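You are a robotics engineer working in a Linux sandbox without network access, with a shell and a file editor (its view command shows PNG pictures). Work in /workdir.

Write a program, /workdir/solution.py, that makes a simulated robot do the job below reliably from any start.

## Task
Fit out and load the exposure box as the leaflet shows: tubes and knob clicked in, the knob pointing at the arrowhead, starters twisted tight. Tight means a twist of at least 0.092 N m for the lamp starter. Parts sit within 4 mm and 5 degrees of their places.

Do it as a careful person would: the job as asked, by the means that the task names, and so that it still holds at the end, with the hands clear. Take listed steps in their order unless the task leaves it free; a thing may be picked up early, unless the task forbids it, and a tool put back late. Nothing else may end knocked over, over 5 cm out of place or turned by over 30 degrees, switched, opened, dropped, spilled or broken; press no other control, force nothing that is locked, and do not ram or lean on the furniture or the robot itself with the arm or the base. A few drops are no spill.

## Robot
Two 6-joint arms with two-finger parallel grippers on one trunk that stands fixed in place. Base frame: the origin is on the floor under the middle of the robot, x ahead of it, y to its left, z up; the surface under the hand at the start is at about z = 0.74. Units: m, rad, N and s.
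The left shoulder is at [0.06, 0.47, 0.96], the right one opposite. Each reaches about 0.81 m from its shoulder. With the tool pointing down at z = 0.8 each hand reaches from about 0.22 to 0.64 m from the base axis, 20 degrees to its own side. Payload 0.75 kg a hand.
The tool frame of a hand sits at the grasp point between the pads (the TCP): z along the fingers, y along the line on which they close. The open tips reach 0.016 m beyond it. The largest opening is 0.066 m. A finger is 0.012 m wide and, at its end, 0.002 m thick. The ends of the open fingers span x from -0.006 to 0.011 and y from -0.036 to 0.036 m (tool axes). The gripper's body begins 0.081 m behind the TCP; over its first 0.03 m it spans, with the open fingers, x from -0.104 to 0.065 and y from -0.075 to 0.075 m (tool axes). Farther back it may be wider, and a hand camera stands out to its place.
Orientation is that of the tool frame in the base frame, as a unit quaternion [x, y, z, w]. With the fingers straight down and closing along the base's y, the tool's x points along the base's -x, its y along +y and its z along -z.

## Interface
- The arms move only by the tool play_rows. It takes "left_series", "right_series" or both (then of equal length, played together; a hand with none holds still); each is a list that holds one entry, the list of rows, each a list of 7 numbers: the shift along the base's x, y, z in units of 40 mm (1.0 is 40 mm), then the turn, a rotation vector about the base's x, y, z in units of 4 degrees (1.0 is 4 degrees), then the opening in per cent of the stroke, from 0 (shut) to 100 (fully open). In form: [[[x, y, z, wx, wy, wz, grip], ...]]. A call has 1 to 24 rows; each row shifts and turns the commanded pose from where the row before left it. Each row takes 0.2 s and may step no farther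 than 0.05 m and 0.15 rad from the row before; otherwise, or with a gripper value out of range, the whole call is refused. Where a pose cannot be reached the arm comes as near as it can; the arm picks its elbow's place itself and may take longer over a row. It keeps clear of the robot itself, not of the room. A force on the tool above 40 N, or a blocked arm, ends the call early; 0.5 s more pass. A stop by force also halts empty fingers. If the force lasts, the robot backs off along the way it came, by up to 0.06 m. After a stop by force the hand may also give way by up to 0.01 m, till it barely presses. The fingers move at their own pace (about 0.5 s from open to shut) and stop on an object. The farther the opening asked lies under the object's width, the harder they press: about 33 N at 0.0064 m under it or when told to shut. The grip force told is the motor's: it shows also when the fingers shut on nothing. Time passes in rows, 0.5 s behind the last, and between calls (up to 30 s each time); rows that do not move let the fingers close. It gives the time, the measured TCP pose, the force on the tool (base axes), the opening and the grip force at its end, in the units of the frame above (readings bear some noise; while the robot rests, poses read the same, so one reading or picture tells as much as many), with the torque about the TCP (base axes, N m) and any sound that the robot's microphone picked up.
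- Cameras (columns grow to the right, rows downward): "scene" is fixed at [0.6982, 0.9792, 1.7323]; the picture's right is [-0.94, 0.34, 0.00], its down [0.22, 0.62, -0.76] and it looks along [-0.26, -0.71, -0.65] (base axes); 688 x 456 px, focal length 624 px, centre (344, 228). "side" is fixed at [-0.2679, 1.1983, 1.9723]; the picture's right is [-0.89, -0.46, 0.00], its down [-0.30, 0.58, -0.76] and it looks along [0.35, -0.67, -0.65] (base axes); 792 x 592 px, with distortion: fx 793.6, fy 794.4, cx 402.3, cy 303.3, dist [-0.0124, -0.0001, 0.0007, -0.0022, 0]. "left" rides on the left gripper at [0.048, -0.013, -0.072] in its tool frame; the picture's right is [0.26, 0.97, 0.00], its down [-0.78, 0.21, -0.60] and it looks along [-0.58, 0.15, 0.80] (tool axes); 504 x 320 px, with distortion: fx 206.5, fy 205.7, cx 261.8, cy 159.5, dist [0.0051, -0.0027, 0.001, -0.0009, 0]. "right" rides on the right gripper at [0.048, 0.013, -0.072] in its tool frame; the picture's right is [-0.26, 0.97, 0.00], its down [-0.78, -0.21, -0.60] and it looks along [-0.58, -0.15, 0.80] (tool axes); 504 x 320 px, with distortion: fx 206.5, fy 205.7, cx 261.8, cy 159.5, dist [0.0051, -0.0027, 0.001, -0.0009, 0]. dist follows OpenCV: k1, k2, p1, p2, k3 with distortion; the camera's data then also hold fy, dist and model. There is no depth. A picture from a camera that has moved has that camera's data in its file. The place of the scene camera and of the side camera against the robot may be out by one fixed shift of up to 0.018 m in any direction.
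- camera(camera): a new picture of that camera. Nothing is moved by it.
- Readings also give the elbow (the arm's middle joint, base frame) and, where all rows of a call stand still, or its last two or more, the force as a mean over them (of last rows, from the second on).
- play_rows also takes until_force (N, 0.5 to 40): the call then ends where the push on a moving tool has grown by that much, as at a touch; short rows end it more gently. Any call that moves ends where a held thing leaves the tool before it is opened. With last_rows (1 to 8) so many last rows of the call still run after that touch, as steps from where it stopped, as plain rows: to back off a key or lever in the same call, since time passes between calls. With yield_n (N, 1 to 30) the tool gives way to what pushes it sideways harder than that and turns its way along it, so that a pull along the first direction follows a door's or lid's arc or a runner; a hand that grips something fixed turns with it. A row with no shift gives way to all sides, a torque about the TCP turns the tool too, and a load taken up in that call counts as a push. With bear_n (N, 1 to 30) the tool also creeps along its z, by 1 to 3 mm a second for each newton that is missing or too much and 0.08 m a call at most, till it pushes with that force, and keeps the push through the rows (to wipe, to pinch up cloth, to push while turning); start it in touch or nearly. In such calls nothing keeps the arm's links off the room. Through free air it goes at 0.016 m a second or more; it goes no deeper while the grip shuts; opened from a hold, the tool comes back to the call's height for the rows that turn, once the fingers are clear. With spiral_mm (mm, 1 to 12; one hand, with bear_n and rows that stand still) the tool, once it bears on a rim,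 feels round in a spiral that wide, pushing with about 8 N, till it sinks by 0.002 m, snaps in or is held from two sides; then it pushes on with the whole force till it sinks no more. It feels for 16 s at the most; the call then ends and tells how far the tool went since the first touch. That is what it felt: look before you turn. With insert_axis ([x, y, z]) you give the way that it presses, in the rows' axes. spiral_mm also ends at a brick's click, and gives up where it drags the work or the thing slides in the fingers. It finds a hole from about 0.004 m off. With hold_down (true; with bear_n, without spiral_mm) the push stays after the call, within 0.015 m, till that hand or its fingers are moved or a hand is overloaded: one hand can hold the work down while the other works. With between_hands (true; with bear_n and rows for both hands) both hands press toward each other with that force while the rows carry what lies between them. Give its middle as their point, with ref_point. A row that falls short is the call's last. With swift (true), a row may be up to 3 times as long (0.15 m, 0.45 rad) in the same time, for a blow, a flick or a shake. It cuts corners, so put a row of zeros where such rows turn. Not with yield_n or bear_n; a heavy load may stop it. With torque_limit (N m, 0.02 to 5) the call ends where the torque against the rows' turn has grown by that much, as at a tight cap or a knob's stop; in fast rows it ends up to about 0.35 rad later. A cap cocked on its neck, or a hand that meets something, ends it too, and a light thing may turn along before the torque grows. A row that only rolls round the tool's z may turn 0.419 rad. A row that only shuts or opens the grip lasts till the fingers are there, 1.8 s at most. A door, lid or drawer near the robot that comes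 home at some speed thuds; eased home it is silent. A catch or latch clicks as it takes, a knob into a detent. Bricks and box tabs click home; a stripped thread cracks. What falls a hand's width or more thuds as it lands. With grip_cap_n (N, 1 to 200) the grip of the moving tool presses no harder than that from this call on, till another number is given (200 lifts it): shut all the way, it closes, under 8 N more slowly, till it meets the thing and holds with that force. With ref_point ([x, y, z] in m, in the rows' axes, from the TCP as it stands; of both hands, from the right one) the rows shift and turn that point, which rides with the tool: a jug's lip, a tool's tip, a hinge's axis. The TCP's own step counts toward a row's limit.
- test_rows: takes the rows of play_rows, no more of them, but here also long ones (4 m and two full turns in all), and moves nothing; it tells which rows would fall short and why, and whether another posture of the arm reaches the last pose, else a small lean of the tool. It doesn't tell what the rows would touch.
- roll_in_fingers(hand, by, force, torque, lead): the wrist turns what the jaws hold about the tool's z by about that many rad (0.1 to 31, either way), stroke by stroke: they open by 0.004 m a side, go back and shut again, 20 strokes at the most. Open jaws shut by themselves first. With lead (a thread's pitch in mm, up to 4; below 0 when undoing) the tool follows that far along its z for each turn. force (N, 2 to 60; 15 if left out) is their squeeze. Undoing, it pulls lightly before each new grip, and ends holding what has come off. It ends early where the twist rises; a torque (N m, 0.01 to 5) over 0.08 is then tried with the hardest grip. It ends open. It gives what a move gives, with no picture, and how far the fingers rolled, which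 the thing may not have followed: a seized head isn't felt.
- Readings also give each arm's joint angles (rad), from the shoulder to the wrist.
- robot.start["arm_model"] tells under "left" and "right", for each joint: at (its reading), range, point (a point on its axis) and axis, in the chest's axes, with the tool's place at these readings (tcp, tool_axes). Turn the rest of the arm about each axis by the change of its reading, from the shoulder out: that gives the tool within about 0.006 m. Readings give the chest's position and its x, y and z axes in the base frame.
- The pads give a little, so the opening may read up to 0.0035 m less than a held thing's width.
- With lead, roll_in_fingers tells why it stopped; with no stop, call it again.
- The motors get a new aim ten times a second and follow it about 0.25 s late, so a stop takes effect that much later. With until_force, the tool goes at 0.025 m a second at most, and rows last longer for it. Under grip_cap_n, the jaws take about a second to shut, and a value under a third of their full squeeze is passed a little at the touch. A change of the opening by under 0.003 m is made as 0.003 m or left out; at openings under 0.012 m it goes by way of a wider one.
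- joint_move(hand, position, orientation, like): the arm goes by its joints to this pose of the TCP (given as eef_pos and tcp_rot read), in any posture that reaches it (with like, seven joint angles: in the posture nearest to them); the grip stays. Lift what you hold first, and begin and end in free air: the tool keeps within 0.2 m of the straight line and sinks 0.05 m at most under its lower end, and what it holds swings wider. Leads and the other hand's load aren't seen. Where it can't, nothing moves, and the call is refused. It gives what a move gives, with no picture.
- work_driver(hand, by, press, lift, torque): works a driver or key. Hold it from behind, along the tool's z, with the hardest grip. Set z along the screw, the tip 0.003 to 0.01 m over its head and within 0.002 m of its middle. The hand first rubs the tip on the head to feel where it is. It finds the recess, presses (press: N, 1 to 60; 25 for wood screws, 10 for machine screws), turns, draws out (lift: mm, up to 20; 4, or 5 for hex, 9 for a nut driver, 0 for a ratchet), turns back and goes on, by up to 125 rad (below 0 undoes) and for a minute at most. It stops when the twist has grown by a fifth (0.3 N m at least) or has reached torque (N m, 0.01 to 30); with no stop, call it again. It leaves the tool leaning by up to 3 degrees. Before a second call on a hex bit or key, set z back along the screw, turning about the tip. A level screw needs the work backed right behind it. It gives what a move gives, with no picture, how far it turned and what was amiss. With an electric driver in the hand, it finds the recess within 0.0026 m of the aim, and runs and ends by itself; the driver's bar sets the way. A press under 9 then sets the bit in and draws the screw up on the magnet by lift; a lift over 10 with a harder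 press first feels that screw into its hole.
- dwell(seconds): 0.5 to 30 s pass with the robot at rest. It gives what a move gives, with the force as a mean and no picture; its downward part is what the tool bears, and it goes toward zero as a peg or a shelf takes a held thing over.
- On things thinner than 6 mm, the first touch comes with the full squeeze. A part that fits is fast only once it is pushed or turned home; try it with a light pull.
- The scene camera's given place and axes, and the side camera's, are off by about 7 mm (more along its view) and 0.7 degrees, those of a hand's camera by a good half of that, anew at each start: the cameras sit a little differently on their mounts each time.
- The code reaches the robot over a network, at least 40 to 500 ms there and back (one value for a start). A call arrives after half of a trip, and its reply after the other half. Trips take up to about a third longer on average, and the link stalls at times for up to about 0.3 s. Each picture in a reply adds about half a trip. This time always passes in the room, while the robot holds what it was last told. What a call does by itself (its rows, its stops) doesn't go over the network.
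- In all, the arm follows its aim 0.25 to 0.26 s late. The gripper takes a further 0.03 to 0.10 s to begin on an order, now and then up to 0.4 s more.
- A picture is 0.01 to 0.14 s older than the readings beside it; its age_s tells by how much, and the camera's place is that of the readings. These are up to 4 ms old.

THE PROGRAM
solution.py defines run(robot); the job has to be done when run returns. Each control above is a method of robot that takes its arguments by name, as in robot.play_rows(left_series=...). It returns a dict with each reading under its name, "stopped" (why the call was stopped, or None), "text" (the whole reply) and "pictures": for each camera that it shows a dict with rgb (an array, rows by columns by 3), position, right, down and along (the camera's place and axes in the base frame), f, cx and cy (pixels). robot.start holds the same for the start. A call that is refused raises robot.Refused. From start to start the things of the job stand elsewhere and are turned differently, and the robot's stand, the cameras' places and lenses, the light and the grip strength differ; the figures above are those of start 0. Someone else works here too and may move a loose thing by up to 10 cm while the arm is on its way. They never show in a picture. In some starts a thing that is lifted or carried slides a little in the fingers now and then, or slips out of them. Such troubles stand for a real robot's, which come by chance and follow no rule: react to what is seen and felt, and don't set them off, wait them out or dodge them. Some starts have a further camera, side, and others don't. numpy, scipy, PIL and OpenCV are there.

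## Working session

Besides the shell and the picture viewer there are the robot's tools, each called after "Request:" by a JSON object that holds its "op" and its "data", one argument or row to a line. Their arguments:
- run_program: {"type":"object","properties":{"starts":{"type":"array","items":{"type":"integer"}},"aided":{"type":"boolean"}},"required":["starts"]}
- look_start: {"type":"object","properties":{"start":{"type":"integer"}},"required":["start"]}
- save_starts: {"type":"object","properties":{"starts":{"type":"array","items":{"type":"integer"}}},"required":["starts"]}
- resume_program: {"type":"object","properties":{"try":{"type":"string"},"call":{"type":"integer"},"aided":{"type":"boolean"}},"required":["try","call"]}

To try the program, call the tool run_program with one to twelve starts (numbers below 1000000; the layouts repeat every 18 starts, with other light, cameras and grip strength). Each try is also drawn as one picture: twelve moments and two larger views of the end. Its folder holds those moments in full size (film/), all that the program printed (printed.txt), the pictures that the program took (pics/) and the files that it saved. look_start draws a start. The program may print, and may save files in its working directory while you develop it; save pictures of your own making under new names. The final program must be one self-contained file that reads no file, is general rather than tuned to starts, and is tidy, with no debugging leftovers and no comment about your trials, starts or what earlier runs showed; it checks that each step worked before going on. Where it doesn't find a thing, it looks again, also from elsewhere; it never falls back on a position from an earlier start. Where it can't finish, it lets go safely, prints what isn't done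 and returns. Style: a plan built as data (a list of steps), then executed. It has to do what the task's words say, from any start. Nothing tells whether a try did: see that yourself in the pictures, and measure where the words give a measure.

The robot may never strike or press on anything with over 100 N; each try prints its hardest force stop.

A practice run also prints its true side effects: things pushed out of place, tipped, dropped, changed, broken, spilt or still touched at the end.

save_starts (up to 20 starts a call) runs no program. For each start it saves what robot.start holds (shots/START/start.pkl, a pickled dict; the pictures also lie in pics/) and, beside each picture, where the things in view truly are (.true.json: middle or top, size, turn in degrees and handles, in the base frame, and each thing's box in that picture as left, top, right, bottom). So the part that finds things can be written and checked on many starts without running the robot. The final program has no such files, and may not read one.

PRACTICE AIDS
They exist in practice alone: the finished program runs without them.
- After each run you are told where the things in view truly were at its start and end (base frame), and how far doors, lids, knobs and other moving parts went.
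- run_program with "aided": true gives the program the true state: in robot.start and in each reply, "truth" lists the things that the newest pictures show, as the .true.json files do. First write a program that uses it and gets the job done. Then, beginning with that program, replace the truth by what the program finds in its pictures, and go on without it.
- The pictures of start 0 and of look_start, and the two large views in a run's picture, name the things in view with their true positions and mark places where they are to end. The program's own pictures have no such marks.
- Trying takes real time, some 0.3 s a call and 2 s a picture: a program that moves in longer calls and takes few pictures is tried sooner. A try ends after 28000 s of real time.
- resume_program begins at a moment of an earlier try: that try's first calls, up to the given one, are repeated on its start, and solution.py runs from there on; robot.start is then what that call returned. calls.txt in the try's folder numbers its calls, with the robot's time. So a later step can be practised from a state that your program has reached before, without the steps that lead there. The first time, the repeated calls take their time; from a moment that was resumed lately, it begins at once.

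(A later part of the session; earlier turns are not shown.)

```bash
cd /workdir; cat src/30_vision.py
```

```text
# ---------------------------------------------------------------------------------------------------------------
# Vision
# ---------------------------------------------------------------------------------------------------------------

# Mean and spread of log(red / green), log(blue / green) and log(green).
HUES = {
    'teal': ((-0.37, 0.08, 4.35), (0.13, 0.07, 0.65)),
    'table': ((0.17, -0.22, 4.75), (0.055, 0.06, 0.5)),
    'white': ((0.01, -0.055, 5.25), (0.06, 0.055, 0.35)),
    'grey': ((-0.02, -0.06, 4.65), (0.08, 0.07, 0.3)),
    'olive': ((0.01, -0.165, 4.65), (0.035, 0.035, 0.3)),
    'dark': ((0.0, -0.05, 3.7), (0.1, 0.09, 0.4)),
    'wood': ((0.2, -0.43, 4.9), (0.07, 0.1, 0.6)),
    'brown': ((0.43, -0.42, 4.5), (0.09, 0.14, 0.6)),
    'red': ((1.0, -0.16, 4.2), (0.24, 0.09, 0.7)),
    'pink': ((0.66, 0.31, 4.5), (0.19, 0.11, 0.7)),
    'lilac': ((0.04, 0.19, 5.1), (0.06, 0.07, 0.6)),
    'green': ((-0.6, -0.38, 4.7), (0.27, 0.16, 0.7)),
}
FINGER_HUE = (0.005, -0.08, 3.5)
BLENDS = {
    'metal': {'white': 1, 'grey': 1},
    'steel': {'metal': 1, 'olive': 1},
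    'paper': {'steel': 1},
    'plastic': {'steel': 1},
    'pane': {'olive': 1, 'grey': 0.4, 'lilac': 0.5},
    'mirror': {'table': 0.5, 'metal': 0.5, 'dark': 0.5, 'brown': 0.5, 'wood': 0.5, 'olive': 0.3},
    'black': {'dark': 1, 'grey': 1, 'olive': 0.5},
    'hole': {'red': 1, 'dark': 1, 'steel': 1},
    'ply': {'wood': 1, 'table': 0.5},
}


def sample(image, pixels):
    grid = np.asarray(pixels, np.float32)
    if grid.ndim == 2:
        return sample(image, grid[:, None])[:, 0]
    return cv2.remap(image, grid[..., 0], grid[..., 1], cv2.INTER_LINEAR, borderMode=cv2.BORDER_CONSTANT)


class View:
    """An undistorted picture, the pose of its camera and a mask of what the hand leaves free."""

    def __init__(self, picture, pose, cast=np.zeros(3)):
        self.pose, self.cast, self.joints = pose, cast, None
        self.focal = np.array([picture['f'], picture.get('fy', picture['f'])])
        self.centre = np.array([picture['cx'], picture['cy']])
        self.size = np.array(picture['rgb'].shape[1::-1])
        matrix = np.array([[self.focal[0], 0, self.centre[0]], [0, self.focal[1], self.centre[1]], [0, 0, 1]])
        maps = cv2.initUndistortRectifyMap(matrix, np.array(picture.get('dist', np.zeros(5)), float), None, matrix,
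                                           tuple(self.size), cv2.CV_32FC1)
        self.rgb = cv2.remap(picture['rgb'].astype(np.float32), *maps, cv2.INTER_CUBIC, None, cv2.BORDER_REPLICATE)
        self.smooth = cv2.GaussianBlur(self.rgb, (0, 0), 0.6) / 210
        self.free = np.zeros(self.rgb.shape[:2], np.float32)
        self.free[2:-2, 2:-2] = 1
        self.blends = {}

    @cached_property
    def features(self):
        red, green, blue = cv2.split(np.log(np.maximum(cv2.GaussianBlur(self.rgb, (0, 0), 0.8), 0) + 4))
        return red - green, blue - green, green

    def own_cast(self):
        """How far the hues are off in this picture: roughly by the grey fingers, then by the table if it shows."""
        features = np.stack(self.features, -1)[::4, ::4]
        cast = np.median(features[(self.free[::4, ::4] < 0.5) & (features[..., 2] < 4.4)], 0) - FINGER_HUE
        for window in 0.09, 0.07, 0.07:
            offsets = features - HUES['table'][0]
            table = (np.abs(offsets - cast) < (window, window, 0.6)).all(-1)
            if table.mean() > 0.1:
                cast = np.median(offsets[table], 0)
        return cast

    @cached_property
    def hues(self):
        features = [feature - float(offset) for feature, offset in zip(self.features, self.cast)]
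        odds = {name: np.exp(-0.5 * sum(((f - m) / s) ** 2 for f, m, s in zip(features, *hue)))
                for name, hue in HUES.items()}
        total = sum(odds.values()) + 0.005
        return {name: value / total for name, value in odds.items()}

    def colour(self, name):
        """For each pixel, the chance that it has this colour."""
        if name in BLENDS and name not in self.blends:
            self.blends[name] = sum(share * self.colour(part) for part, share in BLENDS[name].items())
        return self.blends[name] if name in BLENDS else self.hues[name]

    def pixels(self, local):
        return local[..., :2] / np.maximum(local[..., 2:], 1.0) * self.focal + self.centre

    def project(self, points):
        return self.pixels(transform(inverse(self.pose), points))

    def rays(self, pixels):
        return np.c_[(pixels - self.centre) / self.focal, np.ones(len(pixels))]

    def on_level(self, pixels, height):
        """Where the pixels' rays meet a level plane."""
        rays = self.rays(pixels) @ self.pose[:3, :3].T
        return place(self.pose) + rays * ((height - self.pose[Z, 3]) / np.minimum(rays[:, 2:], -1e-3))

    def cover(self, local, margin=3):
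        """Masks the convex hull of points in the camera's frame."""
        hull = cv2.convexHull(np.clip(self.pixels(local), -4000, 4000).astype(np.int32))
        cv2.fillConvexPoly(self.free, hull, 0)
        cv2.polylines(self.free, [hull], True, 0, 2 * margin)

    def hidden(self, local, others):
        """Which of these points in the camera's frame lie behind one of the other things."""
        hidden = np.zeros(len(local), bool)
        for other in others:
            to_other = inverse(other.pose) @ self.pose
            middle, towards = transform(inverse(to_other), [other.shape.middle])[0], unit(local)
            near = np.flatnonzero(norm(np.cross(towards, middle)) < other.shape.radius)
            if len(near):
                depths = other.shape.cast(place(to_other), towards[near] @ to_other[:3, :3].T)[0]
                hidden[near] |= depths < norm(local[near]) - 2
        return hidden


def visible_edges(view, shape, pose, others):
    """The shape's edge points that show in the picture, their normals there and the colours on both sides."""
    to_camera = inverse(view.pose) @ pose
    eye = place(inverse(to_camera))
    points, tangents = shape.edges(eye)
    local = transform(to_camera, points)
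    keep = (local[:, Z] > 15) & (sample(view.free, view.pixels(local)) > 0.9)
    keep[keep] = ~view.hidden(local[keep], others)
    points, local, pixels = points[keep], local[keep], view.pixels(local[keep])
    normals = unit(view.pixels(local + 0.1 * tangents[keep] @ to_camera[:3, :3].T) - pixels) @ [[0, 1], [-1, 0]]
    (depth_a, colour_a, face_a), (depth_b, colour_b, face_b) = (
        shape.cast(eye, view.rays(pixels + side * normals) @ to_camera[:3, :3]) for side in (-0.15, 0.15))
    keep = ((np.abs(np.minimum(depth_a, depth_b) - local[:, Z]) < 2.5)
            & ((colour_a != colour_b) | (face_a != face_b) | (np.abs(depth_a - depth_b) > 3)))
    return points[keep], pixels[keep], normals[keep], colour_a[keep], colour_b[keep]


def nearest_edges(view, pixels, normals, before, after, reach):
    """Seeks along each normal for a step between the two colours; gives its pixel and a weight."""
    steps = np.arange(-reach - 2, reach + 2.1, 0.5)
    lines = pixels[:, None] + steps[:, None] * normals[:, None]
    profile = sum(sample(view.smooth, lines + side * normals[:, None, ::-1] * (1, -1)) for side in (-1, 0, 1)) / 3
    slope, steps = norm(profile[:, 5:-3] - profile[:, 3:-5]), steps[4:-4]
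    free = sample(view.free, lines)
    trust = free[:, :-8] * free[:, 8:]
    for name in {*before, *after} - {'none'}:
        chance = sample(view.colour(name), lines)
        ahead, behind = chance[:, :-8], chance[:, 8:]
        for own, other, here, there in (before, after, ahead, behind), (after, before, behind, ahead):
            trust[own == name] *= 0.1 + here[own == name]
            outline = (own == name) & (other == 'none')
            trust[outline] *= 1.1 - there[outline]
    peak = (slope >= np.roll(slope, 1, 1)) & (slope >= np.roll(slope, -1, 1))
    peak[:, [0, -1]] = False
    merit = peak * np.minimum(slope, 0.1) ** 0.7 * trust * np.exp(-(steps / reach) ** 2)
    rows, best = np.arange(len(pixels)), np.clip(merit.argmax(1), 1, len(steps) - 2)
    left, top, right = (slope[rows, best + k] for k in (-1, 0, 1))
    offset = steps[best] + np.clip(0.25 * (left - right) / np.minimum(left - 2 * top + right, -1e-6), -0.5, 0.5)
    weight = np.minimum(top / 0.04, 1) * np.minimum(trust[rows, best], 1) * peak[rows, best]
    return pixels + offset[:, None] * normals, weight * ((before != after) | (reach < 5))


def edge_slopes(view, points, normals, frame):
    """How many pixels each edge point moves along its normal as its thing shifts and turns in the frame."""
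    local, to_frame = transform(inverse(view.pose), points), inverse(frame)
    pull = normals * view.focal / local[:, 2:]
    pull = np.c_[pull, -(pull * local[:, :2]).sum(1) / local[:, Z]] @ (to_frame @ view.pose)[:3, :3].T
    return np.c_[pull, np.cross(transform(to_frame, points), pull)]


def adjust(view, points, goals, normals, weights, pose, prior, reach):
    """Moves a pose so that its points fall on the edges. The prior is (pose, frame, spread in that frame)."""
    expected, frame, spread = prior
    to_frame, stiffness = inverse(frame), np.diag(1 / np.asarray(spread, float) ** 2)
    for stage in range(5):
        placed = transform(pose, points)
        misses, slopes = ((goals - view.project(placed)) * normals).sum(1), edge_slopes(view, placed, normals, frame)
        scale = max(0.6, reach / (3 + stage))
        weighted = slopes.T * weights / (1 + (misses / scale) ** 2) ** 2 / (2 * scale) ** 2
        drift = to_vector(to_frame @ pose @ inverse(expected) @ frame)
        step = np.linalg.solve(weighted @ slopes + stiffness, weighted @ misses - stiffness @ drift)
        pose = frame @ from_vector(step) @ to_frame @ pose
    return pose, np.abs(misses)


def fit(view, shape, pose, spread, frame=None, others=(), reaches=(8, 5, 3, 2.5)):
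    """Fits the shape's edges to the picture; gives the pose and the share of its visible edges that were met."""
    prior = pose, shift(*transform(pose, [shape.middle])[0]) if frame is None else frame, spread
    for reach in reaches:
        points, pixels, normals, before, after = visible_edges(view, shape, pose, others)
        if len(points) < 15:
            return prior[0], 0.0
        goals, weights = nearest_edges(view, pixels, normals, before, after, reach)
        pose, misses = adjust(view, points, goals, normals, weights, pose, prior, reach)
    return pose, (weights * (misses < 1)).mean()


def agreement(view, shape, pose, offsets=np.zeros((1, 3)), others=(), grid=24):
    """How well the picture has the shape's colours (-1 to 1, 0 where unseen), for each offset of the pose.

    Also gives the share of the shape that is in sight.
    """
    to_camera = inverse(view.pose) @ pose
    local = transform(to_camera, shape.points[::3])
    outline = np.clip(view.pixels(local), -0.5 * view.size, 1.5 * view.size)
    low, high = outline.min(0), outline.max(0)
    border = 0.12 * (high - low) + 2
    pixels = np.stack(np.meshgrid(*np.linspace(low - border, high + border, grid).T), -1).reshape(-1, 2)
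    rays = view.rays(pixels)
    depths, colours, _ = shape.cast(place(inverse(to_camera)), rays @ to_camera[:3, :3])
    hit = colours != 'none'
    if hit.sum() < 8:
        return np.zeros(len(offsets)), 0.0
    fringe = cv2.dilate(hit.reshape(grid, grid).astype(np.uint8), np.ones((3, 3))).ravel() > hit
    points = rays * np.where(hit, depths, np.median(depths[hit]))[:, None]
    used = hit | fringe
    points, colours = points[used], colours[used]
    moved = view.pixels(points + (offsets @ view.pose[:3, :3])[:, None])
    seen = sample(view.free, moved) * ~view.hidden(points, others)
    names, counts = np.unique(colours[colours != 'none'], return_counts=True)
    outside, total = colours == 'none', 0
    stray = np.zeros(seen[:, outside].shape)
    for name, count in zip(names, counts):
        chance = sample(view.colour(name), moved)
        total = total + ((2 * chance - 1) * seen)[:, colours == name].mean(1) * count ** 0.5
        stray = np.maximum(stray, chance[:, outside] * (count > 0.25 * counts.max()))
    around = ((1 - 2 * stray) * seen[:, outside]).sum(1) / max(outside.sum(), 1)
    return 0.7 * total / (counts ** 0.5).sum() + 0.3 * around, seen[len(offsets) // 2, ~outside].mean()


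def best_match(view, shape, poses, reach, count=7, others=()):
    """Slides each pose over its level within the reach; gives the best agreement and its pose."""
    offsets = np.array([(x, y, 0) for x, y in product(np.linspace(-reach, reach, count), repeat=2)])
    scores = np.array([agreement(view, shape, pose, offsets, others)[0] for pose in poses])
    which, where = np.unravel_index(scores.argmax(), scores.shape)
    return scores.max(), shift(*offsets[where]) @ poses[which]


def blobs(view, colour, height, areas, mask=1):
    """Middles of the patches of a colour whose area on that level lies in a range."""
    patches = cv2.morphologyEx((view.colour(colour) * view.free * mask > 0.5).astype(np.uint8), cv2.MORPH_CLOSE,
                               np.ones((3, 3)))
    count, labels, stats, _ = cv2.connectedComponentsWithStats(patches)
    found = []
    for label in np.flatnonzero(stats[1:, cv2.CC_STAT_AREA] >= 8) + 1:
        pixels = np.argwhere(labels == label)[:, ::-1].astype(float)
        points = view.on_level(pixels, height)
        depths = (points - place(view.pose)) @ view.pose[:3, Z]
        area = depths ** 3 / view.focal.prod() / abs(view.pose[Z, 3] - height)
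        if areas[0] < area.sum() < areas[1] and depths.min() < 700:
            found.append(area @ points / area.sum())
    return found


def fit_fingers(view, gap, prior):
    """Fits the fingers' edges; gives the tool's pose in the frame that the view's pose is in."""
    lines = [(FINGER_TIP[0], FINGER_WAIST[0], np.linspace(0.06, 0.8, 14), -1),
             (FINGER_TIP[1], FINGER_WAIST[1], np.linspace(0.08, 0.95, 14), 1),
             (FINGER_TIP[0], FINGER_TIP[1], np.linspace(0.3, 0.7, 3), 1)]
    points, ahead = (np.vstack([on_finger(start + np.outer(run + lead * sense * side, end - start), gap, side)
                                for side in (-1, 1) for start, end, run, sense in lines]) for lead in (0, 0.01))
    light = np.log(view.smooth.mean(2) + 0.1)

    def outline(pose):
        pixels = view.project(transform(pose, points))
        return pixels, unit(view.project(transform(pose, ahead)) - pixels) @ [[0, 1], [-1, 0]]

    across, along = np.linspace(-15, 15, 25), np.linspace(-30, 30, 25)
    poses = combine(view.pose @ shift(*np.meshgrid(across, across, along)), inverse(view.pose) @ prior[0])
    pixels, normals = outline(poses)
    inside, outside = (sample(light, pixels + side * normals) for side in (-3, 3))
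    pose = poses[(np.clip(outside - inside, -0.2, 0.4) * (inside < np.log(0.6))).mean(1).argmax()]
    for reach in (6, 4, 3, 2):
        pixels, normals = outline(pose)
        steps = np.arange(-reach - 1, reach + 1.1, 0.25)
        profile = sample(light, pixels[:, None] + steps[:, None] * normals[:, None])
        slope = (profile[:, 4:] - profile[:, :-4]) * (profile[:, :-4] < np.log(0.6))
        best = slope.argmax(1)
        weights = np.clip(slope.max(1) / 0.1, 0, 1) * (best > 0) * (best < slope.shape[1] - 1)
        goals = pixels + steps[2:-2][best, None] * normals
        pose, misses = adjust(view, points, goals, normals, 4 * weights, pose, prior, reach)
    return pose, (weights * (misses < 0.8)).mean()
```

```bash
cd /workdir; cat src/40_arm.py src/50_room.py
```

```text
# ---------------------------------------------------------------------------------------------------------------
# One arm with its hand and camera
# ---------------------------------------------------------------------------------------------------------------

FULL_GAP = 66.0
ENCODER_STEP = 0.00153
STIFFNESS = np.array([155, 280, 320, 40, 125, 15]) * 1000.0
FRICTION = np.array([2.5, 8, 4, 3, 4.5, 3]) / 1000
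NO_PUSH = np.zeros(3)


class Failure(Exception):
    """The job can't go on."""


class Setback(Failure):
    """A step went wrong in a way that another attempt may mend."""


class Arm:
    """Moves the true tool frame, making up for the joints' zero errors and friction."""

    def __init__(self, robot, side):
        self.robot, self.side = robot, side
        self.outward = 1 if side == 'left' else -1
        self.mirror = np.array([-1, 1, 1, -1, 1, -1]) if side == 'left' else np.ones(6)
        shoulder = np.add(robot.start['chest position'], robot.start['arm_model'][side]['point'][1])
        self.told_base = self.base = shift(*(1000 * shoulder - TABLE_HEIGHT * UP))
        self.zero, self.sightings, self.snaps = np.zeros(6), [], 0
        self.held = self.grasp = self.origin = None
        self.read(robot.start)
        self.aim, self.opening = self.joints, self.gap
        picture = robot.start['pictures'][side]
        camera = shift(*(1000 * np.array(picture['position']) - TABLE_HEIGHT * UP))
        camera[:3, :3] = Rotation.from_matrix(np.c_[picture['right'], picture['down'], picture['along']]).as_matrix()
        self.told_mount = self.mount = inverse(self.pose()) @ camera
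        self.mounts, self.casts = [], []

    def read(self, reply):
        self.joints = np.delete(reply[f'{self.side}_joint angles'], 2) * self.mirror
        self.gap = 1000 * reply[f'{self.side}_finger_gap']
        self.force = np.array(reply[f'{self.side}_contact_force'])
        self.torque = np.array(reply[f'{self.side}_wrist_torque'])
        self.snaps += any('snap' in line for line in reply.get('text', '').split('\n') if line.startswith('heard'))
        return reply

    def pose(self, joints=None):
        return self.base @ forward((self.joints if joints is None else joints) + self.zero)

    def solve(self, pose):
        return backward(inverse(self.base) @ pose) - self.zero

    def command(self, aims, **options):
        """Plays rows through the given joint commands."""
        rows, last = [], self.aim
        for aim in aims:
            step = difference(forward(aim), forward(last))
            count = int(max(norm(step[:3]) / 44, norm(step[3:]) / 0.135)) + 1
            poses = forward(np.linspace(last, aim, count + 1))
            steps = difference(poses[1:], poses[:-1]) / np.repeat([40, 4 * DEG], 3)
            rows += [[*step.tolist(), 100 * min(self.opening / FULL_GAP, 1)] for step in steps]
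            last = aim
        self.aim = last
        for first in range(0, len(rows), 24):
            reply = self.read(self.robot.play_rows(**{f'{self.side}_series': [rows[first:first + 24]]}, **options))
            if reply['stopped'] or 'out of reach' in reply['text']:
                self.aim = self.joints
                break
        return reply

    def leads(self, joints, ways, push):
        """How far the commands must lead joints that move these ways (1, 0, -1) while the tool pushes."""
        slopes = jacobian(joints + self.zero)
        sag = 17 * (slopes[Z] - 130 * np.cross(slopes[3:].T, self.pose(joints)[:3, Z])[:, Z]) / STIFFNESS
        load = push @ slopes[:3] / STIFFNESS
        ways = np.where(np.abs(load) > FRICTION, np.sign(load), ways)
        return sag + load + ways * (FRICTION + 0.37 * np.abs(sag + load))

    def drive(self, path, push=NO_PUSH, touching=False, **options):
        """Leads the joints along a path, a row for each entry. In free air it learns where the command stands."""
        last, ways, aims = self.joints, np.zeros(6), []
        for share, joints in zip(np.arange(1, len(path) + 1) / len(path), path):
            moving = np.abs(joints - last) > 0.65 * ENCODER_STEP
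            ways, last = np.where(moving, np.sign(joints - last), ways), np.where(moving, joints, last)
            aims.append(last + self.leads(last, ways, share * push))
        reply = self.command(aims + aims[-1:], **options)
        if not (touching or push.any() or reply['stopped']):
            miss = difference(forward(self.joints), forward(last))
            self.aim = self.aim + (self.joints - last) * 0.7 / max(1, norm(miss[:3]) / 15, norm(miss[3:]) / 0.05)
        return reply

    def glide(self, pose, pace=12.0, **options):
        """Moves the tool in a straight line, by pace mm a row."""
        start = self.pose()
        change = difference(pose, start)
        count = int(max(norm(change[:3]) / pace, norm(change[3:]) / 0.1)) + 1
        poses = np.array([displaced(start, change * share) for share in np.arange(1, count + 1) / count])
        return self.drive(self.solve(poses), **options)

    def nudge(self, step, point, free, **options):
        """Shifts a point of the tool's frame by a short step, with the given joints alone."""
        slopes = jacobian(self.joints + self.zero)
        slopes[:3] += np.cross(slopes[3:].T, self.pose()[:3, :3] @ point).T
        weights = np.array([1, 1, 1, 25, 25, 100])
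        change = np.zeros(6)
        change[free] = np.linalg.lstsq((weights[:, None] * slopes)[:, free], weights * step, rcond=0.02)[0]
        return self.drive([self.joints + change], **options)

    def settle(self, pose, point=np.zeros(3), tolerance=0.8):
        """Brings a point of the tool's frame right above or below its place in the pose; gives what is left."""
        for attempt in range(7):
            error = difference(pose @ shift(*point), self.pose() @ shift(*point))
            if norm(error[:3]) > 3.5 or norm(error[3:]) > 0.03:
                self.glide(pose)
            elif norm(error[[0, 1, 5]] * (1, 1, 70)) > tolerance:
                self.nudge(error, point, [3, 4, 5])
            else:
                break
        return norm(difference(pose @ shift(*point), self.pose() @ shift(*point))[:2])

    def grip(self, opening, **options):
        self.opening = opening
        return self.command([self.aim], **options)

    def view(self):
        picture = self.robot.camera(camera=self.side)['pictures'][self.side]
        view = View(picture, self.pose() @ self.mount)
        view.joints = self.joints
        if len(self.mounts) < 14 and self.gap > FULL_GAP - 3:
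            self.measure_mount(view)
        to_camera = inverse(self.mount)
        for side, part in product((-1, 1), (np.vstack([FINGER_TIP, FINGER_WAIST, FINGER_ROOT]), KNUCKLE)):
            view.cover(transform(to_camera, on_finger(part, self.gap, side)))
        if len(self.casts) < 18:
            self.casts.append(view.own_cast())
        view.cast = np.median(self.casts, 0)
        return view

    def measure_mount(self, view):
        """Finds how the camera sits on the hand from where the fingers show."""
        view.pose = self.told_mount
        tool, share = fit_fingers(view, self.gap, (np.eye(4), self.told_mount, (6, 6, 12, 0.01, 0.01, 0.01)))
        self.mounts.append((share, difference(inverse(tool) @ self.told_mount, self.told_mount)))
        best = sorted(self.mounts, key=lambda mount: -mount[0])[:len(self.mounts) // 3 + 1]
        self.mount = displaced(self.told_mount, np.median([error for _, error in best], 0))
        view.pose = self.pose() @ self.mount
# ---------------------------------------------------------------------------------------------------------------
# What is known of the room
# ---------------------------------------------------------------------------------------------------------------


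@dataclass
class Looks:
    """How a kind of thing is found: by a patch of one colour, and by the ways in which it can rest."""
    count: int
    colour: str
    patch: tuple
    areas: tuple
    reach: float
    enough: float
    rests: np.ndarray


def headings(rest, count, span=2 * np.pi):
    return turn(Z, np.arange(count) * span / count) @ rest


LYING = turn(Y, np.pi / 2)
LOOKS = {
    'box': Looks(1, 'teal', (0, 0, 45), (8000, 90000), 70, 0.3, headings(shift(), 24)),
    'tube': Looks(3, 'lilac', (0, 0, 0), (500, 3200), 15, 0.42, headings(shift(z=9) @ LYING, 24, np.pi)),
    'starter': Looks(3, 'green', (0, 0, 9), (25, 500), 8, 0.38,
                     np.vstack([headings(shift(z=10.5) @ LYING, 16), [shift(z=18), shift(z=18) @ DOWN]])),
    'knob': Looks(1, 'black', (0, 0, 12), (350, 1600), 6, 0.46, headings(shift(), 18)),
    'glass': Looks(1, 'olive', (0, 0, 5), (7000, 36000), 36, 0.3, headings(shift(), 24, np.pi)),
    'screen': Looks(1, 'pink', (0, 0, 3), (2500, 16000), 30, 0.3, headings(shift(), 18, np.pi)),
    'pad': Looks(1, 'brown', (0, 0, 45), (250, 2600), 15, 0.18, headings(shift(), 18, np.pi)),
    'weight': Looks(2, 'red', (0, 0, 15), (700, 3200), 9, 0.42, headings(shift(), 1)),
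}
LEVELS = (0, FLOOR_Z, 25, PANEL_Z, 51, 64, 74)
PARTS = [kind for kind in LOOKS if kind != 'box']
GRID = np.stack(np.meshgrid(np.arange(150, 800, 5.0), np.arange(-700, 700, 5.0), 0.0, indexing='ij'), -1)[:, :, 0]


def sun_turned(view, pose):
    """Whether the glass has its sun on the other side than this pose says; None if that is hidden."""
    disc = np.array([(12 + x, y, PANE_Z) for x, y in product(np.linspace(-6, 6, 7), repeat=2)])
    pixels = view.project(transform(pose @ turn(Z, circle(2)), disc))
    here, there = sample(view.smooth, pixels).mean((1, 2))
    return there < here if sample(view.free, pixels).min() > 0.5 else None


def line_angle(view, pose):
    """By how much the knob's line is turned from the x axis of this pose."""
    spokes = transform(pose @ turn(Z, circle(72)), [(x, 0, 16.8) for x in range(3, 11)])
    rough = circle(72)[np.percentile(sample(view.smooth, view.project(spokes)).mean(2), 30, axis=1).argmax()]
    grid = np.array([(x, y, 16.8) for x, y in product(np.arange(-1.5, 13.2, 0.25), np.arange(-6, 6.1, 0.25))])
    grid = grid[norm(grid[:, :2]) < 13.2]
    light = sample(view.smooth, view.project(transform(pose @ turn(Z, rough), grid))).mean(1)
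    low, high = np.percentile(light, [45, 95])
    line = (light > (low + high) / 2) & (grid[:, X] > 2.5) & (grid[:, X] < 12)
    if high < 1.25 * low or line.sum() < 150:
        return 0.0
    return rough + np.arctan(np.polyfit(grid[line, X], grid[line, Y], 1)[0])


def scored_fit(view, kind, pose, spread, frame=None, others=(), reaches=(6, 4, 3, 2.5), edges=0.4):
    """Fits a thing that is at about this pose; gives the pose, a score up to 1 and the share in sight."""
    pose, share = fit(view, SHAPES[kind], pose, spread, frame, others, reaches)
    if kind == 'knob':
        pose = pose @ turn(Z, line_angle(view, pose))
    score, seen = agreement(view, SHAPES[kind], pose, others=others)
    return pose, (1 - edges) * score[0] / max(seen, 0.3) + edges * share, seen


def refine(view, kind, pose, others):
    """The scored fit of a thing that rests on a level."""
    close = norm(place(pose) - place(view.pose)) < 220
    spread = (8, 8, 3.0 if kind == 'tube' else 1.5 if close else 0.2, 0.01, 0.01, 0.15)
    if kind == 'glass':
        pose = fit(view, SHAPES[kind], pose, spread, others=others)[0]
        pose = pose @ turn(Z, np.pi * bool(sun_turned(view, pose)))
    return scored_fit(view, kind, pose, spread, others=others)


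def search(view, kind, seed, others=(), level=0.0):
    """Like refine, for a thing of which only the place of its patch is known."""
    looks, shape = LOOKS[kind], SHAPES[kind]
    patches = transform(looks.rests, [looks.patch])[:, 0]
    pixel = view.project([seed])
    spots = np.array([view.on_level(pixel, level + height)[0] for height in patches[:, Z]])
    matches = [best_match(view, shape, [pose], looks.reach, 9, others)
               for pose in shift(*(spots - patches).T) @ looks.rests]
    found = [(np.eye(4), -1.0, 0.0)]
    for score, pose in sorted(matches, key=lambda match: -match[0])[:4]:
        if score > 0.05:
            for angle, reach in (5 * DEG, looks.reach / 4), (1.5 * DEG, looks.reach / 12):
                poses = [displaced(pose, [0, 0, 0, 0, 0, angle * k]) for k in (0, -1, 1)]
                pose = best_match(view, shape, poses, reach, 7, others)[1]
            found.append(refine(view, kind, pose, others))
    return max(found, key=lambda result: result[1])


def patches_of(view, kind, level=0.0):
    looks = LOOKS[kind]
    seeds = blobs(view, looks.colour, level + transform(looks.rests[0], [looks.patch])[0, Z], looks.areas)
    return [seed for seed in seeds if (GRID[0, 0] < seed)[:2].all() and (seed < GRID[-1, -1] + (150, 0, 0))[:2].all()]


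def doubt_of(view, thing):
    """Grows with the distance and the slant at which the thing is seen."""
    ray = place(view.pose) - thing.middle
    return norm(ray) / max(unit(ray)[Z], 0.1)


class Room:
    def __init__(self):
        self.things = [Thing('stand', np.eye(4), True)]
        self.bare, self.covered = np.zeros((2, *GRID.shape[:2]))
        self.lost, self.misses = {}, []

    def all(self, kind):
        return [thing for thing in self.things if thing.kind == kind]

    def loose(self, kind=None):
        return [thing for thing in self.things if not thing.fitted and kind in (None, thing.kind)]

    def missing(self):
        return [kind for kind in PARTS if len(self.all(kind)) < LOOKS[kind].count]

    @property
    def box(self):
        return self.all('box')[0]

    def besides(self, *things):
        return [thing for thing in self.things if thing not in things]

    def clearance(self, points, radii=0.0, ignore=(), table=True):
        """The least room, up to 30 mm, around each set of spheres."""
        flat, radii = points.reshape(-1, 3), np.broadcast_to(radii, points.shape[:-1]).ravel()
        room = np.minimum(flat[:, Z] - radii, 30) if table else np.full(len(flat), 30.0)
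        for thing in self.besides(*ignore):
            corners = transform(thing.pose, thing.shape.corners)
            near = np.flatnonzero(flat[:, Z] - radii - corners[:, Z].max() < room)
            outside = np.maximum(corners.min(0) - flat[near], flat[near] - corners.max(0)).max(1) - radii[near]
            near = near[outside < room[near]]
            for part in np.array_split(near, len(near) // 20000 + 1) if len(near) else ():
                local = transform(inverse(thing.pose), flat[part])
                room[part] = np.minimum(room[part], thing.shape.distance(local) - radii[part])
        return room.reshape(points.shape[:-1]).min(-1)

    def note_table(self, view):
        local = transform(inverse(view.pose), GRID)
        for votes, colour in (self.bare, 'table'), (self.covered, 'wood'):
            chance = cv2.medianBlur(view.colour(colour) * view.free, 5)
            votes += (sample(chance, view.pixels(local)) > 0.5) & (local[..., Z] > 50) & (norm(local) < 600)

    def open_table(self):
        """The cells of the grid that lie well within what was seen of the table's top."""
        rim = cv2.morphologyEx((self.bare > 2 * self.covered + 1).astype(np.uint8), cv2.MORPH_CLOSE, np.ones((7, 7)))
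        return cv2.erode(rim, np.ones((3, 3)), borderValue=0) > 0

    def on_open_table(self, points):
        cells = np.clip(np.rint((points - GRID[0, 0])[..., :2] / 5).astype(int), 0, np.array(self.bare.shape) - 1)
        return self.open_table()[cells[..., X], cells[..., Y]]

    def ground(self, point):
        """The height of the table, or of the highest fitted thing, at a point."""
        depths = [thing.shape.cast(transform(inverse(thing.pose), [(*point[:2], 200)])[0], -thing.pose[Z:3, :3])[0][0]
                  for thing in self.things if thing.fitted]
        return max(0, 200 - min(depths))

    def taken(self, point, margin):
        """Whether the point lies in a fitted thing, or within the outer measures of a loose one."""
        for thing in self.things:
            local = transform(inverse(thing.pose), [point])
            outside = np.abs(local - thing.shape.middle) - np.ptp(thing.shape.corners, axis=0) / 2
            if (thing.shape.distance(local)[0] if thing.fitted else outside.max()) < margin:
                return True
        return False

    def recheck(self, view, thing, wanted):
        """Corrects the pose of a loose thing that shows well, or forgets it if it has gone."""
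        others, doubt = self.besides(thing), doubt_of(view, thing)
        if doubt > min(max(thing.doubt, 280), 700):
            return
        if agreement(view, thing.shape, thing.pose, others=others)[1] < (0.1 if wanted else 0.8):
            return
        results = [refine(view, thing.kind, pose, others)
                   for pose in (thing.pose, best_match(view, thing.shape, [thing.pose], 12, 13, others)[1])]
        pose, score, _ = max(results, key=lambda result: result[1])
        if score > LOOKS[thing.kind].enough:
            thing.pose, thing.doubt = pose, doubt
        else:
            self.things.remove(thing)

    def discover(self, view, kind, level):
        """Adds the things of a kind that rest on a level and are not yet known."""
        fixed = [thing for thing in self.things if thing.fitted]
        for seed in patches_of(view, kind, level):
            local = transform(inverse(view.pose), [seed])
            if (view.hidden(local, fixed) | view.hidden(2 * local, self.all(kind)))[0] or self.taken(seed, 2):
                continue
            if level and abs(self.ground(seed) - level) > 8:
                continue
            pose, score, seen = search(view, kind, seed, fixed, level)
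            thing = Thing(kind, pose)
            thing.doubt = doubt_of(view, thing) / seen ** 2 if seen > 0.6 else np.inf
            if score > LOOKS[kind].enough and thing.doubt < 900 and not self.taken(thing.middle, 3 if level else 7):
                self.things.append(thing)

    def update(self, view, kinds=PARTS, wanted=None):
        self.note_table(view)
        for thing in self.loose():
            self.recheck(view, thing, thing is wanted)
        for kind, level in product(kinds, LEVELS):
            if not level or kind in self.lost and kind in self.missing():
                self.discover(view, kind, level)
```

```bash
cd /workdir; cat src/60_motion.py src/65_survey.py src/70_planning.py
```

```text
# ---------------------------------------------------------------------------------------------------------------
# Moving through free air and looking
# ---------------------------------------------------------------------------------------------------------------

PARKED = np.array([0.0, -0.35, 1.95, 0.0, 1.5, 0.0])
SIGHT_LINE = unit(np.array([0.0, -0.36, 1.0]))


def moving_spheres(arm):
    """The hand and what it holds, in the tool frame."""
    centres, radii = hand_spheres(arm.gap)
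    if arm.held:
        points = transform(arm.held.pose, arm.held.shape.points[::max(1, len(arm.held.shape.points) // 120)])
        centres, radii = np.vstack([centres, points]), np.r_[radii, np.zeros(len(points))]
    return centres, radii


def raised(arm, joints, height):
    """The joints with the shoulder lifted until the tool is about that high."""
    tool = place(arm.pose(joints))
    angle = max(0.0, height - tool[Z]) / norm(tool[:2] - place(arm.base)[:2])
    return np.clip(joints + angle * np.array([0, -1, 0, 0, np.cos(joints[3]), 0]), JOINT_LOW - 0.1, JOINT_HIGH + 0.05)


def rows_through(corners, pace):
    """Joints for each row of a move through the corners that starts and ends gently."""
    fine = np.vstack([np.linspace(a, b, 30) for a, b in zip(corners, corners[1:])])
    poses = forward(fine)
    steps = difference(poses[1:], poses[:-1])
    effort = np.r_[0, np.cumsum(np.maximum(norm(steps[:, :3]) / pace, norm(steps[:, 3:]) / 0.125) + 1e-9)]
    speeds = np.ones(int(effort[-1]) + 3)
    speeds[[1, -2]], speeds[[0, -1]] = 0.7, 0.35
    marks = np.cumsum(speeds) / speeds.sum() * effort[-1]
    return np.stack([np.interp(marks, effort, column) for column in fine.T], -1)


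def travel(arm, room, joints):
    """Goes to the joints by the lowest way that is clear."""
    centres, radii = moving_spheres(arm)
    ends = room.clearance(transform(arm.pose(np.array([arm.joints, joints])), centres), radii)
    ways = []
    for height in range(0, 400, 30):
        corners = [arm.joints, raised(arm, arm.joints, height), raised(arm, joints, height), joints]
        path = rows_through(corners, 10.0)
        poses = arm.pose(path)
        gone = norm(place(poses)[:, None] - place(poses[[0, -1]]))
        needed = np.minimum((ends - 4 + gone / 6).min(1), 20)
        ways.append(((room.clearance(transform(poses, centres), radii) - needed).min(), corners))
        if ways[-1][0] >= 0:
            break
    spare, corners = max(ways, key=lambda way: way[0])
    if spare < -15:
        raise Setback('there is no clear way for the arm')
    if stopped := arm.drive(rows_through(corners, 28.0 if arm.held else 38.0))['stopped']:
        raise Setback(f'the arm was stopped on its way ({stopped})')


def is_parked(arm):
    return np.abs(arm.joints - PARKED).max() < 0.1


def make_way(arms, room, worker=None):
    """Parks the arms that have nothing to do."""
    for arm in arms:
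        if arm is not worker and not is_parked(arm):
            travel(arm, room, PARKED)


def look(arm, room, point, distance, heading=None, steepness=1.0, floor=0.0):
    """Takes a picture of a point from above, if asked with the picture's top toward a heading."""
    slants = np.vstack([[np.eye(4)]] + [turn(Z, circle(10)) @ turn(Y, slant * DEG) @ turn(Z, -circle(10))
                                        for slant in (12, 24, 36, 48)])
    rays = combine(slants, turn(Z, circle(24)) @ DOWN)
    cameras = shift(*point) @ rays @ shift(z=-distance) @ turn(X, np.arcsin(SIGHT_LINE[Y]))
    tools = cameras @ inverse(arm.mount)
    joints = arm.solve(tools)
    cost = steepness * (angle_between(rays[:, :3, Z], -UP) / 0.4) ** 2 + 0.3 * norm(joints - arm.joints)
    if heading is not None:
        cost += 4 * angle_between(-cameras[:, :2, Y], np.array([np.cos(heading), np.sin(heading)]))
    usable = np.flatnonzero((joint_margin(joints) > 0.05) & (place(tools)[:, Z] > floor))
    centres, radii = moving_spheres(arm)
    for index in usable[cost[usable].argsort()]:
        if room.clearance(transform(tools[index], centres), radii) >= 22:
            travel(arm, room, joints[index])
            return arm.view()
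    return None
# ---------------------------------------------------------------------------------------------------------------
# Finding the things, and the arms' own errors
# ---------------------------------------------------------------------------------------------------------------

AHEAD = shift(z=60)
ARM_SPREAD = np.r_[np.array([1, 1.5, 1.5, 3, 3, 3]) * DEG, [5, 5, 8], [0.3 * DEG] * 3]
# Looks as (x, y, distance, heading in degrees): at the table for the left arm, at the box in its own frame.
FIRST_LOOKS = [(430, 0, 430, 0), (430, 0, 430, 180), (600, 0, 430, 180), (600, 150, 430, 180), (430, 250, 430, 90),
               (430, -250, 430, 270), (650, -150, 430, 0), (300, 0, 430, 180)]
BOX_LOOKS = [(0, -20, 280, 180), (0, -90, 190, 250), (0, 60, 200, 180), (-20, -90, 160, 130), (0, 40, 170, 90),
             (0, -60, 200, 20), (20, 40, 170, -40), (0, -90, 170, -90)]
TABLE_LOOKS = [(600, 170, 300, 180), (620, 420, 300, 180), (450, 420, 300, 180), (430, 260, 330, 270),
               (280, 420, 300, 180), (260, 260, 330, 250), (250, 60, 300, 180)]


def calibrate(arms, box):
    """Solves for the joints' zeros, the shoulders' poses and the box's place from all sightings of the box."""
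    tables = [[np.array(column) for column in zip(*arm.sightings)] for arm in arms]
    spread = np.r_[np.tile(ARM_SPREAD, len(arms)), 100, 100, 0.5]

    def unpack(x):
        x = x * spread
        return ([(part[:6], displaced(arm.told_base, part[6:])) for arm, part in zip(arms, x[:-3].reshape(-1, 12))],
                displaced(box.pose, np.r_[x[-3:-1], 0, 0, 0, x[-1]]))

    def residuals(x):
        (errors, box_pose), parts = unpack(x), [x]
        for arm, (zero, base), (joints, cameras, weights) in (row for row in zip(arms, errors, tables) if row[2]):
            misses = to_vector(inverse(base @ forward(joints + zero) @ AHEAD) @ box_pose @ cameras
                               @ inverse(arm.mount) @ AHEAD)
            misses = (weights @ misses[..., None])[..., 0]
            parts.append((misses / (1 + (misses ** 2).sum(1, keepdims=True) / 25) ** 0.25).ravel())
        return np.concatenate(parts)

    errors, box.pose = unpack(least_squares(residuals, np.zeros(len(spread))).x)
    for arm, (zero, base) in zip(arms, errors):
        arm.zero, arm.base = zero, base


def sight_box(arms, arm, room, view):
    """Fits the box to a picture, if enough of it shows, and learns from that."""
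    shape, pose = room.box.shape, room.box.pose
    view.pose = arm.pose(view.joints) @ arm.mount
    if agreement(view, shape, pose)[1] < (0.25 if arm.sightings else 0.5):
        return
    if len(arm.sightings) < 3:
        poses = [displaced(pose, [0, 0, 0, 0, 0, angle * DEG]) for angle in np.linspace(-15, 15, 11)]
        pose = best_match(view, shape, poses, 25 if arm.sightings else 60, 21)[1]
    pose, share = fit(view, shape, pose, (10, 10, 15, 0.08, 0.08, 0.08), reaches=(14, 10, 6, 4, 3, 2.5))
    if share > 0.26:
        points, _, normals, _, _ = visible_edges(view, shape, pose, ())
        slopes = edge_slopes(view, transform(pose, points), normals, view.pose @ inverse(arm.mount) @ AHEAD)
        doubt = inverse(slopes.T @ slopes / 12 + 1e-4 * np.eye(6)) + np.diag(np.repeat([0.4, 0.15 * DEG], 3) ** 2)
        arm.sightings.append((view.joints, inverse(pose) @ view.pose, np.linalg.cholesky(inverse(doubt)).T))
        calibrate(arms, room.box)


def find_box(view):
    for seed in patches_of(view, 'box'):
        pose, score, seen = search(view, 'box', seed)
        if score > LOOKS['box'].enough and seen > 0.6:
            return shift(*place(pose)[:2]) @ turn(Z, np.arctan2(pose[Y, X], pose[X, X]))
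    return None


def find_leaflet(views, box):
    """The leaflet leans back behind the box; its foot and sides are sought as borders between paper and table."""
    inner = np.array([(0, y, 12) for y in range(-195, 196, 15)]
                     + [(0, y, z) for y in (-198, 198) for z in range(20, 130, 12)], float)
    outer = inner + np.where(inner[:, 2:] == 12, (10, 0, -22), np.sign(inner) * (0, 24, 0))
    best, spans = (0.0, box.pose @ shift(x=280)), np.array([200, 240, 0.6])
    for count in 25, 9, 9:
        x, y, angle = (np.linspace(-span, span, count) for span in spans)
        poses = combine(best[1] @ shift(*np.meshgrid(x, y)), turn(Z, angle[::1 + count // 20]))
        inside, outside = (transform(poses @ turn(Y, 36 * DEG), points) for points in (inner, outer))
        score = sum((sample(view.colour('paper') * view.free, view.project(inside))
                     * sample(view.colour('table') * view.free, view.project(outside))).mean(1) for view in views)
        best, spans = (score.max(), poses[score.argmax()]), spans * 3 / count
    return best[1] @ turn(Y, 36 * DEG) if best[0] > 0.6 else None


def survey(arms, room):
    """Finds the box and the leaflet from high up, then lets each arm look at the box and over its side."""
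    first, views = arms[-1], []
    for arm in arms:
        arm.drive(rows_through([arm.joints, raised(arm, arm.joints, 300), raised(arm, PARKED, 300)], 38))
    for x, y, distance, heading in FIRST_LOOKS:
        if view := look(first, room, (x, y, 0), distance, heading * DEG, floor=285):
            views.append((first, view))
            if not room.all('box') and (pose := find_box(view)) is not None:
                room.things.append(Thing('box', pose, True))
            if room.all('box'):
                sight_box(arms, first, room, view)
        if len(first.sightings) >= 2 and len(views) >= 3:
            if (pose := find_leaflet(reposed(views), room.box)) is not None:
                room.things.append(Thing('leaflet', pose, True))
                break
    if not first.sightings:
        raise Failure('the box was not found')
    for arm in arms[::-1]:
        for number, (x, y, distance, heading) in enumerate(BOX_LOOKS * 2):
            if number >= len(BOX_LOOKS) and len(arm.sightings) >= 6:
                break
            point = transform(room.box.pose, [(x, y, 30)])[0]
            distance, floor = (distance, 90) if arm.sightings else (300, 170)
            if view := look(arm, room, point, distance, -heading * DEG * arm.outward, 0.4, floor):
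                views.append((arm, view))
                sight_box(arms, arm, room, view)
        for x, y, distance, heading in TABLE_LOOKS:
            if view := look(arm, room, (x, y * arm.outward, 0), distance, heading * DEG * arm.outward, floor=120):
                views.append((arm, view))
                sight_box(arms, arm, room, view)
        travel(arm, room, PARKED)
    if (pose := find_leaflet(reposed(views), room.box)) is not None:
        room.things = room.besides(*room.all('leaflet')) + [Thing('leaflet', pose, True)]
    for view in reposed(views)[::-1]:
        room.update(view)
    if room.missing():
        look_for(arms, room, lambda: not room.missing(), room.missing())


def look_for(arms, room, found, kinds, near=None):
    """Looks over the table from more places, first around a point, until the things are found."""
    spots = np.array([(x, y, 0) for x in (290, 450, 610) for y in (-520, -370, -220, -70, 70, 220, 370, 520)], float)
    if near is None:
        near = np.mean([thing.middle for thing in room.loose()] + [place(room.box.pose)], 0)
    spots = [near * (1, 1, 0)] * 2 + sorted(spots, key=lambda spot: norm(spot - near)) * 2
    for number, spot in enumerate(spots):
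        arm = min(arms, key=lambda arm: norm(spot - place(arm.base)) - 250 * (not is_parked(arm)))
        make_way(arms, room, arm)
        if view := look(arm, room, spot, 270, np.pi + (number % 2 + number // 26) * 1.6 * arm.outward, floor=110):
            room.update(view, kinds)
        if found():
            return True
    return False


def reposed(views):
    """The pictures, with their cameras' poses by what is now known of the arms."""
    for arm, view in views:
        view.pose = arm.pose(view.joints) @ arm.mount
    return [view for _, view in views]
# ---------------------------------------------------------------------------------------------------------------
# Choosing grasps, and places to set a thing down where one grasp can't take it all the way
# ---------------------------------------------------------------------------------------------------------------

PAD_MIDDLE = 3.0
TILTS = (0, -12, 12, -24, 24, -34, 34)
REGRASP_COST = 1.6


@dataclass(eq=False)
class Grasp:
    """The tool's pose in a thing's frame, and the gap on and around the thing. A makeshift only serves to move it."""
    pose: np.ndarray
    width: float
    opening: float
    cost: float
    makeshift: bool


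def grasps(frames, depth, width, opening, cost=0.0, makeshift=False, tilts=TILTS):
    """Grasps down the frames' z that close along their y, with the origin that far beyond the TCP."""
    leans = DOWN @ turn(Y, np.array(tilts) * DEG) @ shift(-PAD_MIDDLE, 0, -depth)
    return [Grasp(pose, width, opening, cost, makeshift) for pose in combine(frames, leans)]


def by_the_bars(x, y, z, width, ways):
    """Grasps on the bars of a frame, best on the middle of a long one."""
    def bar(places, heading, cost, makeshift):
        frames = combine(combine(ways, np.array([shift(*spot, z) for spot in places])), turn(Z, circle(2) + heading))
        return grasps(frames, 10, width, width + 15, cost, makeshift)
    return (bar([(x, 0)], np.pi / 2, 0, False) + bar([(0, y)], 0, 1.5, True)
            + bar([(x, -y / 3), (x, y / 3)], np.pi / 2, 2.5, True))


NO_TURN, HALF_TURNS = turn(Z, circle(1)), turn(Z, circle(2))
ACROSS, BAND = inverse(LYING), shift(z=10)
GRASPS = {
    'tube': (grasps(ACROSS, 11, 16, 28) + grasps(ACROSS, 12.5, 16, 23, 1.0, True)
             + grasps(shift(z=[-27, 27]) @ ACROSS, 12.5, 16, 23, 2.0, True)),
    'starter': (grasps(BAND, 11, 21, 34) + grasps(BAND, 11, 21, 34, 0, True, (-45, 45, -56, 56, -135, 135))
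                + grasps(shift(z=[-5, 5]) @ ACROSS, 10, 21, 32, 0.1, True) + grasps(ACROSS, 12.5, 21, 27, 1.5, True)
                + grasps(turn(X, np.pi / 2) @ HALF_TURNS, 10, 36, 46, 1.0, True, [0])
                + grasps(turn(X, np.pi) @ BAND, 11, 21, 34, 0, True)),
    'knob': (grasps(shift(z=11) @ HALF_TURNS, 11, 30, 44)
             + grasps(shift(z=11) @ turn(Z, np.delete(circle(24), [0, 12])), 11, 30, 42, 0.15)),
    'glass': by_the_bars(73, 99, 14.5, 10, HALF_TURNS),
    'screen': by_the_bars(54.5, 80.5, 23, 18, NO_TURN),
    'pad': grasps(shift(z=38) @ HALF_TURNS, 5, 14, 32) + grasps(shift(z=38) @ turn(Z, circle(4)[1::2]), 7, 49, 62, 0.7),
    'weight': grasps(shift(z=11), 9, 44, 60) + grasps(shift(z=14), 11, 44, 53, 1.0, True),
}
# The turns that leave a thing looking the same, and how many of its ways to rest are passed over for each one tried.
TWINS = {'tube': combine(turn(Z, circle(36)), turn(X, circle(2))), 'starter': turn(Z, circle(24)), 'knob': NO_TURN,
         'glass': NO_TURN, 'screen': HALF_TURNS, 'pad': HALF_TURNS, 'weight': turn(Z, circle(24))}
REST_STEPS = {'tube': 4, 'starter': 2, 'knob': 6, 'glass': 3, 'screen': 3, 'pad': 3, 'weight': 1}


def grasp_costs(arm, room, thing, poses, grasp, opening):
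    """For each pose of the thing: how awkward the grasp is there, and the best pose of the tool."""
    tools = poses[:, None] @ TWINS[thing.kind] @ grasp.pose
    tilt = angle_between(tools[..., :3, Z], -UP)
    costs = np.where(tilt < 58 * DEG, (tilt / 0.6) ** 2, np.inf)
    joints = arm.solve(tools[np.isfinite(costs)])
    margin = joint_margin(joints)
    costs[np.isfinite(costs)] += np.where(margin > 0, np.exp(-margin / 0.12), np.inf) + 0.04 * np.abs(joints[:, 5])
    for miss in room.misses:
        costs += 1.5 * (norm((tools - miss)[..., :3, :] * (25, 25, 25, 1)).max(-1) < 10)
    if len(poses) > 1:
        np.put_along_axis(costs, costs.argsort(1)[:, 6:], np.inf, 1)
    usable = np.isfinite(costs)
    if usable.any():
        centres, radii = hand_spheres(opening)
        spheres = transform(tools[usable], centres)
        radii = radii + 8 * (radii > 0)
        low, free = (spheres[..., Z] - radii).min(1), room.clearance(spheres, radii, [thing], table=False)
        costs[usable] += np.where((free > 0) & (low > -1.5), 2 * np.exp(-np.abs(free) / 2.5) + np.maximum(0.5 - low, 0),
                                  np.inf)
    return costs.min(1), tools[np.arange(len(poses)), costs.argmin(1)]


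def resting_places(arms, room, thing, goal):
    """Poses on bare table: some that both arms reach, and some on the way to the goal."""
    spots = GRID[::2, ::3][room.open_table()[::2, ::3]]
    spans = np.array([norm(spots[:, :2] - place(arm.base)[:2]) for arm in arms])
    detour = norm(spots - thing.middle) + 0.5 * norm(spots - place(goal)) + 3 * np.abs(spans.min(0) - 420)
    outline = thing.shape.points[::len(thing.shape.points) // 60]
    places = []
    for ranking, rest in product((spans.max(0), detour), LOOKS[thing.kind].rests[::REST_STEPS[thing.kind]]):
        poses = shift(*spots[ranking.argsort()[:700]].T) @ rest
        poses = poses[room.on_open_table(transform(poses, 0.9 * outline)).all(-1)]
        poses = poses[room.clearance(transform(poses, outline), 0, [thing], table=False) > 12] if len(poses) else poses
        for _ in range(10 if thing.kind in ('starter', 'weight') and rest[Z, Z] > 0.9 else 3):
            places += list(poses[:1])
            poses = poses[norm(place(poses) - place(poses[:1])) > 35]
    return np.array(places).reshape(-1, 4, 4)


@dataclass
class Leg:
    """One arm takes the thing at a pose of its tool and leaves it at the end pose."""
    arm: Arm
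    grasp: Grasp
    tool: np.ndarray
    end: np.ndarray
    last: bool


def next_leg(arms, room, thing, goal, steepest):
    """The first leg of the cheapest way to the goal, where the tool may lean by the steepest angle at most."""
    holds = list(product(arms, GRASPS[thing.kind]))

    def options(poses, useful, spare=None):
        costs, tools = np.full((len(poses), len(holds)), np.inf), np.zeros((len(poses), len(holds), 4, 4))
        for index in np.flatnonzero(useful):
            arm, grasp = holds[index]
            costs[:, index], tools[:, index] = grasp_costs(arm, room, thing, poses, grasp,
                                                           grasp.width + spare if spare else grasp.opening)
        return costs, tools

    extra = np.array([grasp.cost for _, grasp in holds])
    take, takes = options(thing.pose[None], extra >= 0)
    leave, leaves = options(goal[None], [not grasp.makeshift for _, grasp in holds], 6)
    onward = np.where(angle_between(leaves[..., :3, Z], -UP) < steepest, leave + extra, np.inf)
    if (take + onward).min() > REGRASP_COST and len(places := resting_places(arms, room, thing, goal)):
        relay, relays = options(places, np.isfinite(take[0]) | (extra < 0.5))
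        remaining = (relay + onward).min(1)
        remaining = np.minimum(remaining, (relay + extra + (relay + remaining[:, None]).min(0)).min(1) + REGRASP_COST)
        onward = np.vstack([onward, relay + extra + remaining[:, None] + REGRASP_COST])
        leaves = np.vstack([leaves, relays])
    total = take + onward
    if not np.isfinite(total.min()):
        return None
    where, which = np.unravel_index(total.argmin(), total.shape)
    return Leg(*holds[which], takes[0, which], leaves[where, which] @ inverse(takes[0, which]) @ thing.pose, where == 0)
```

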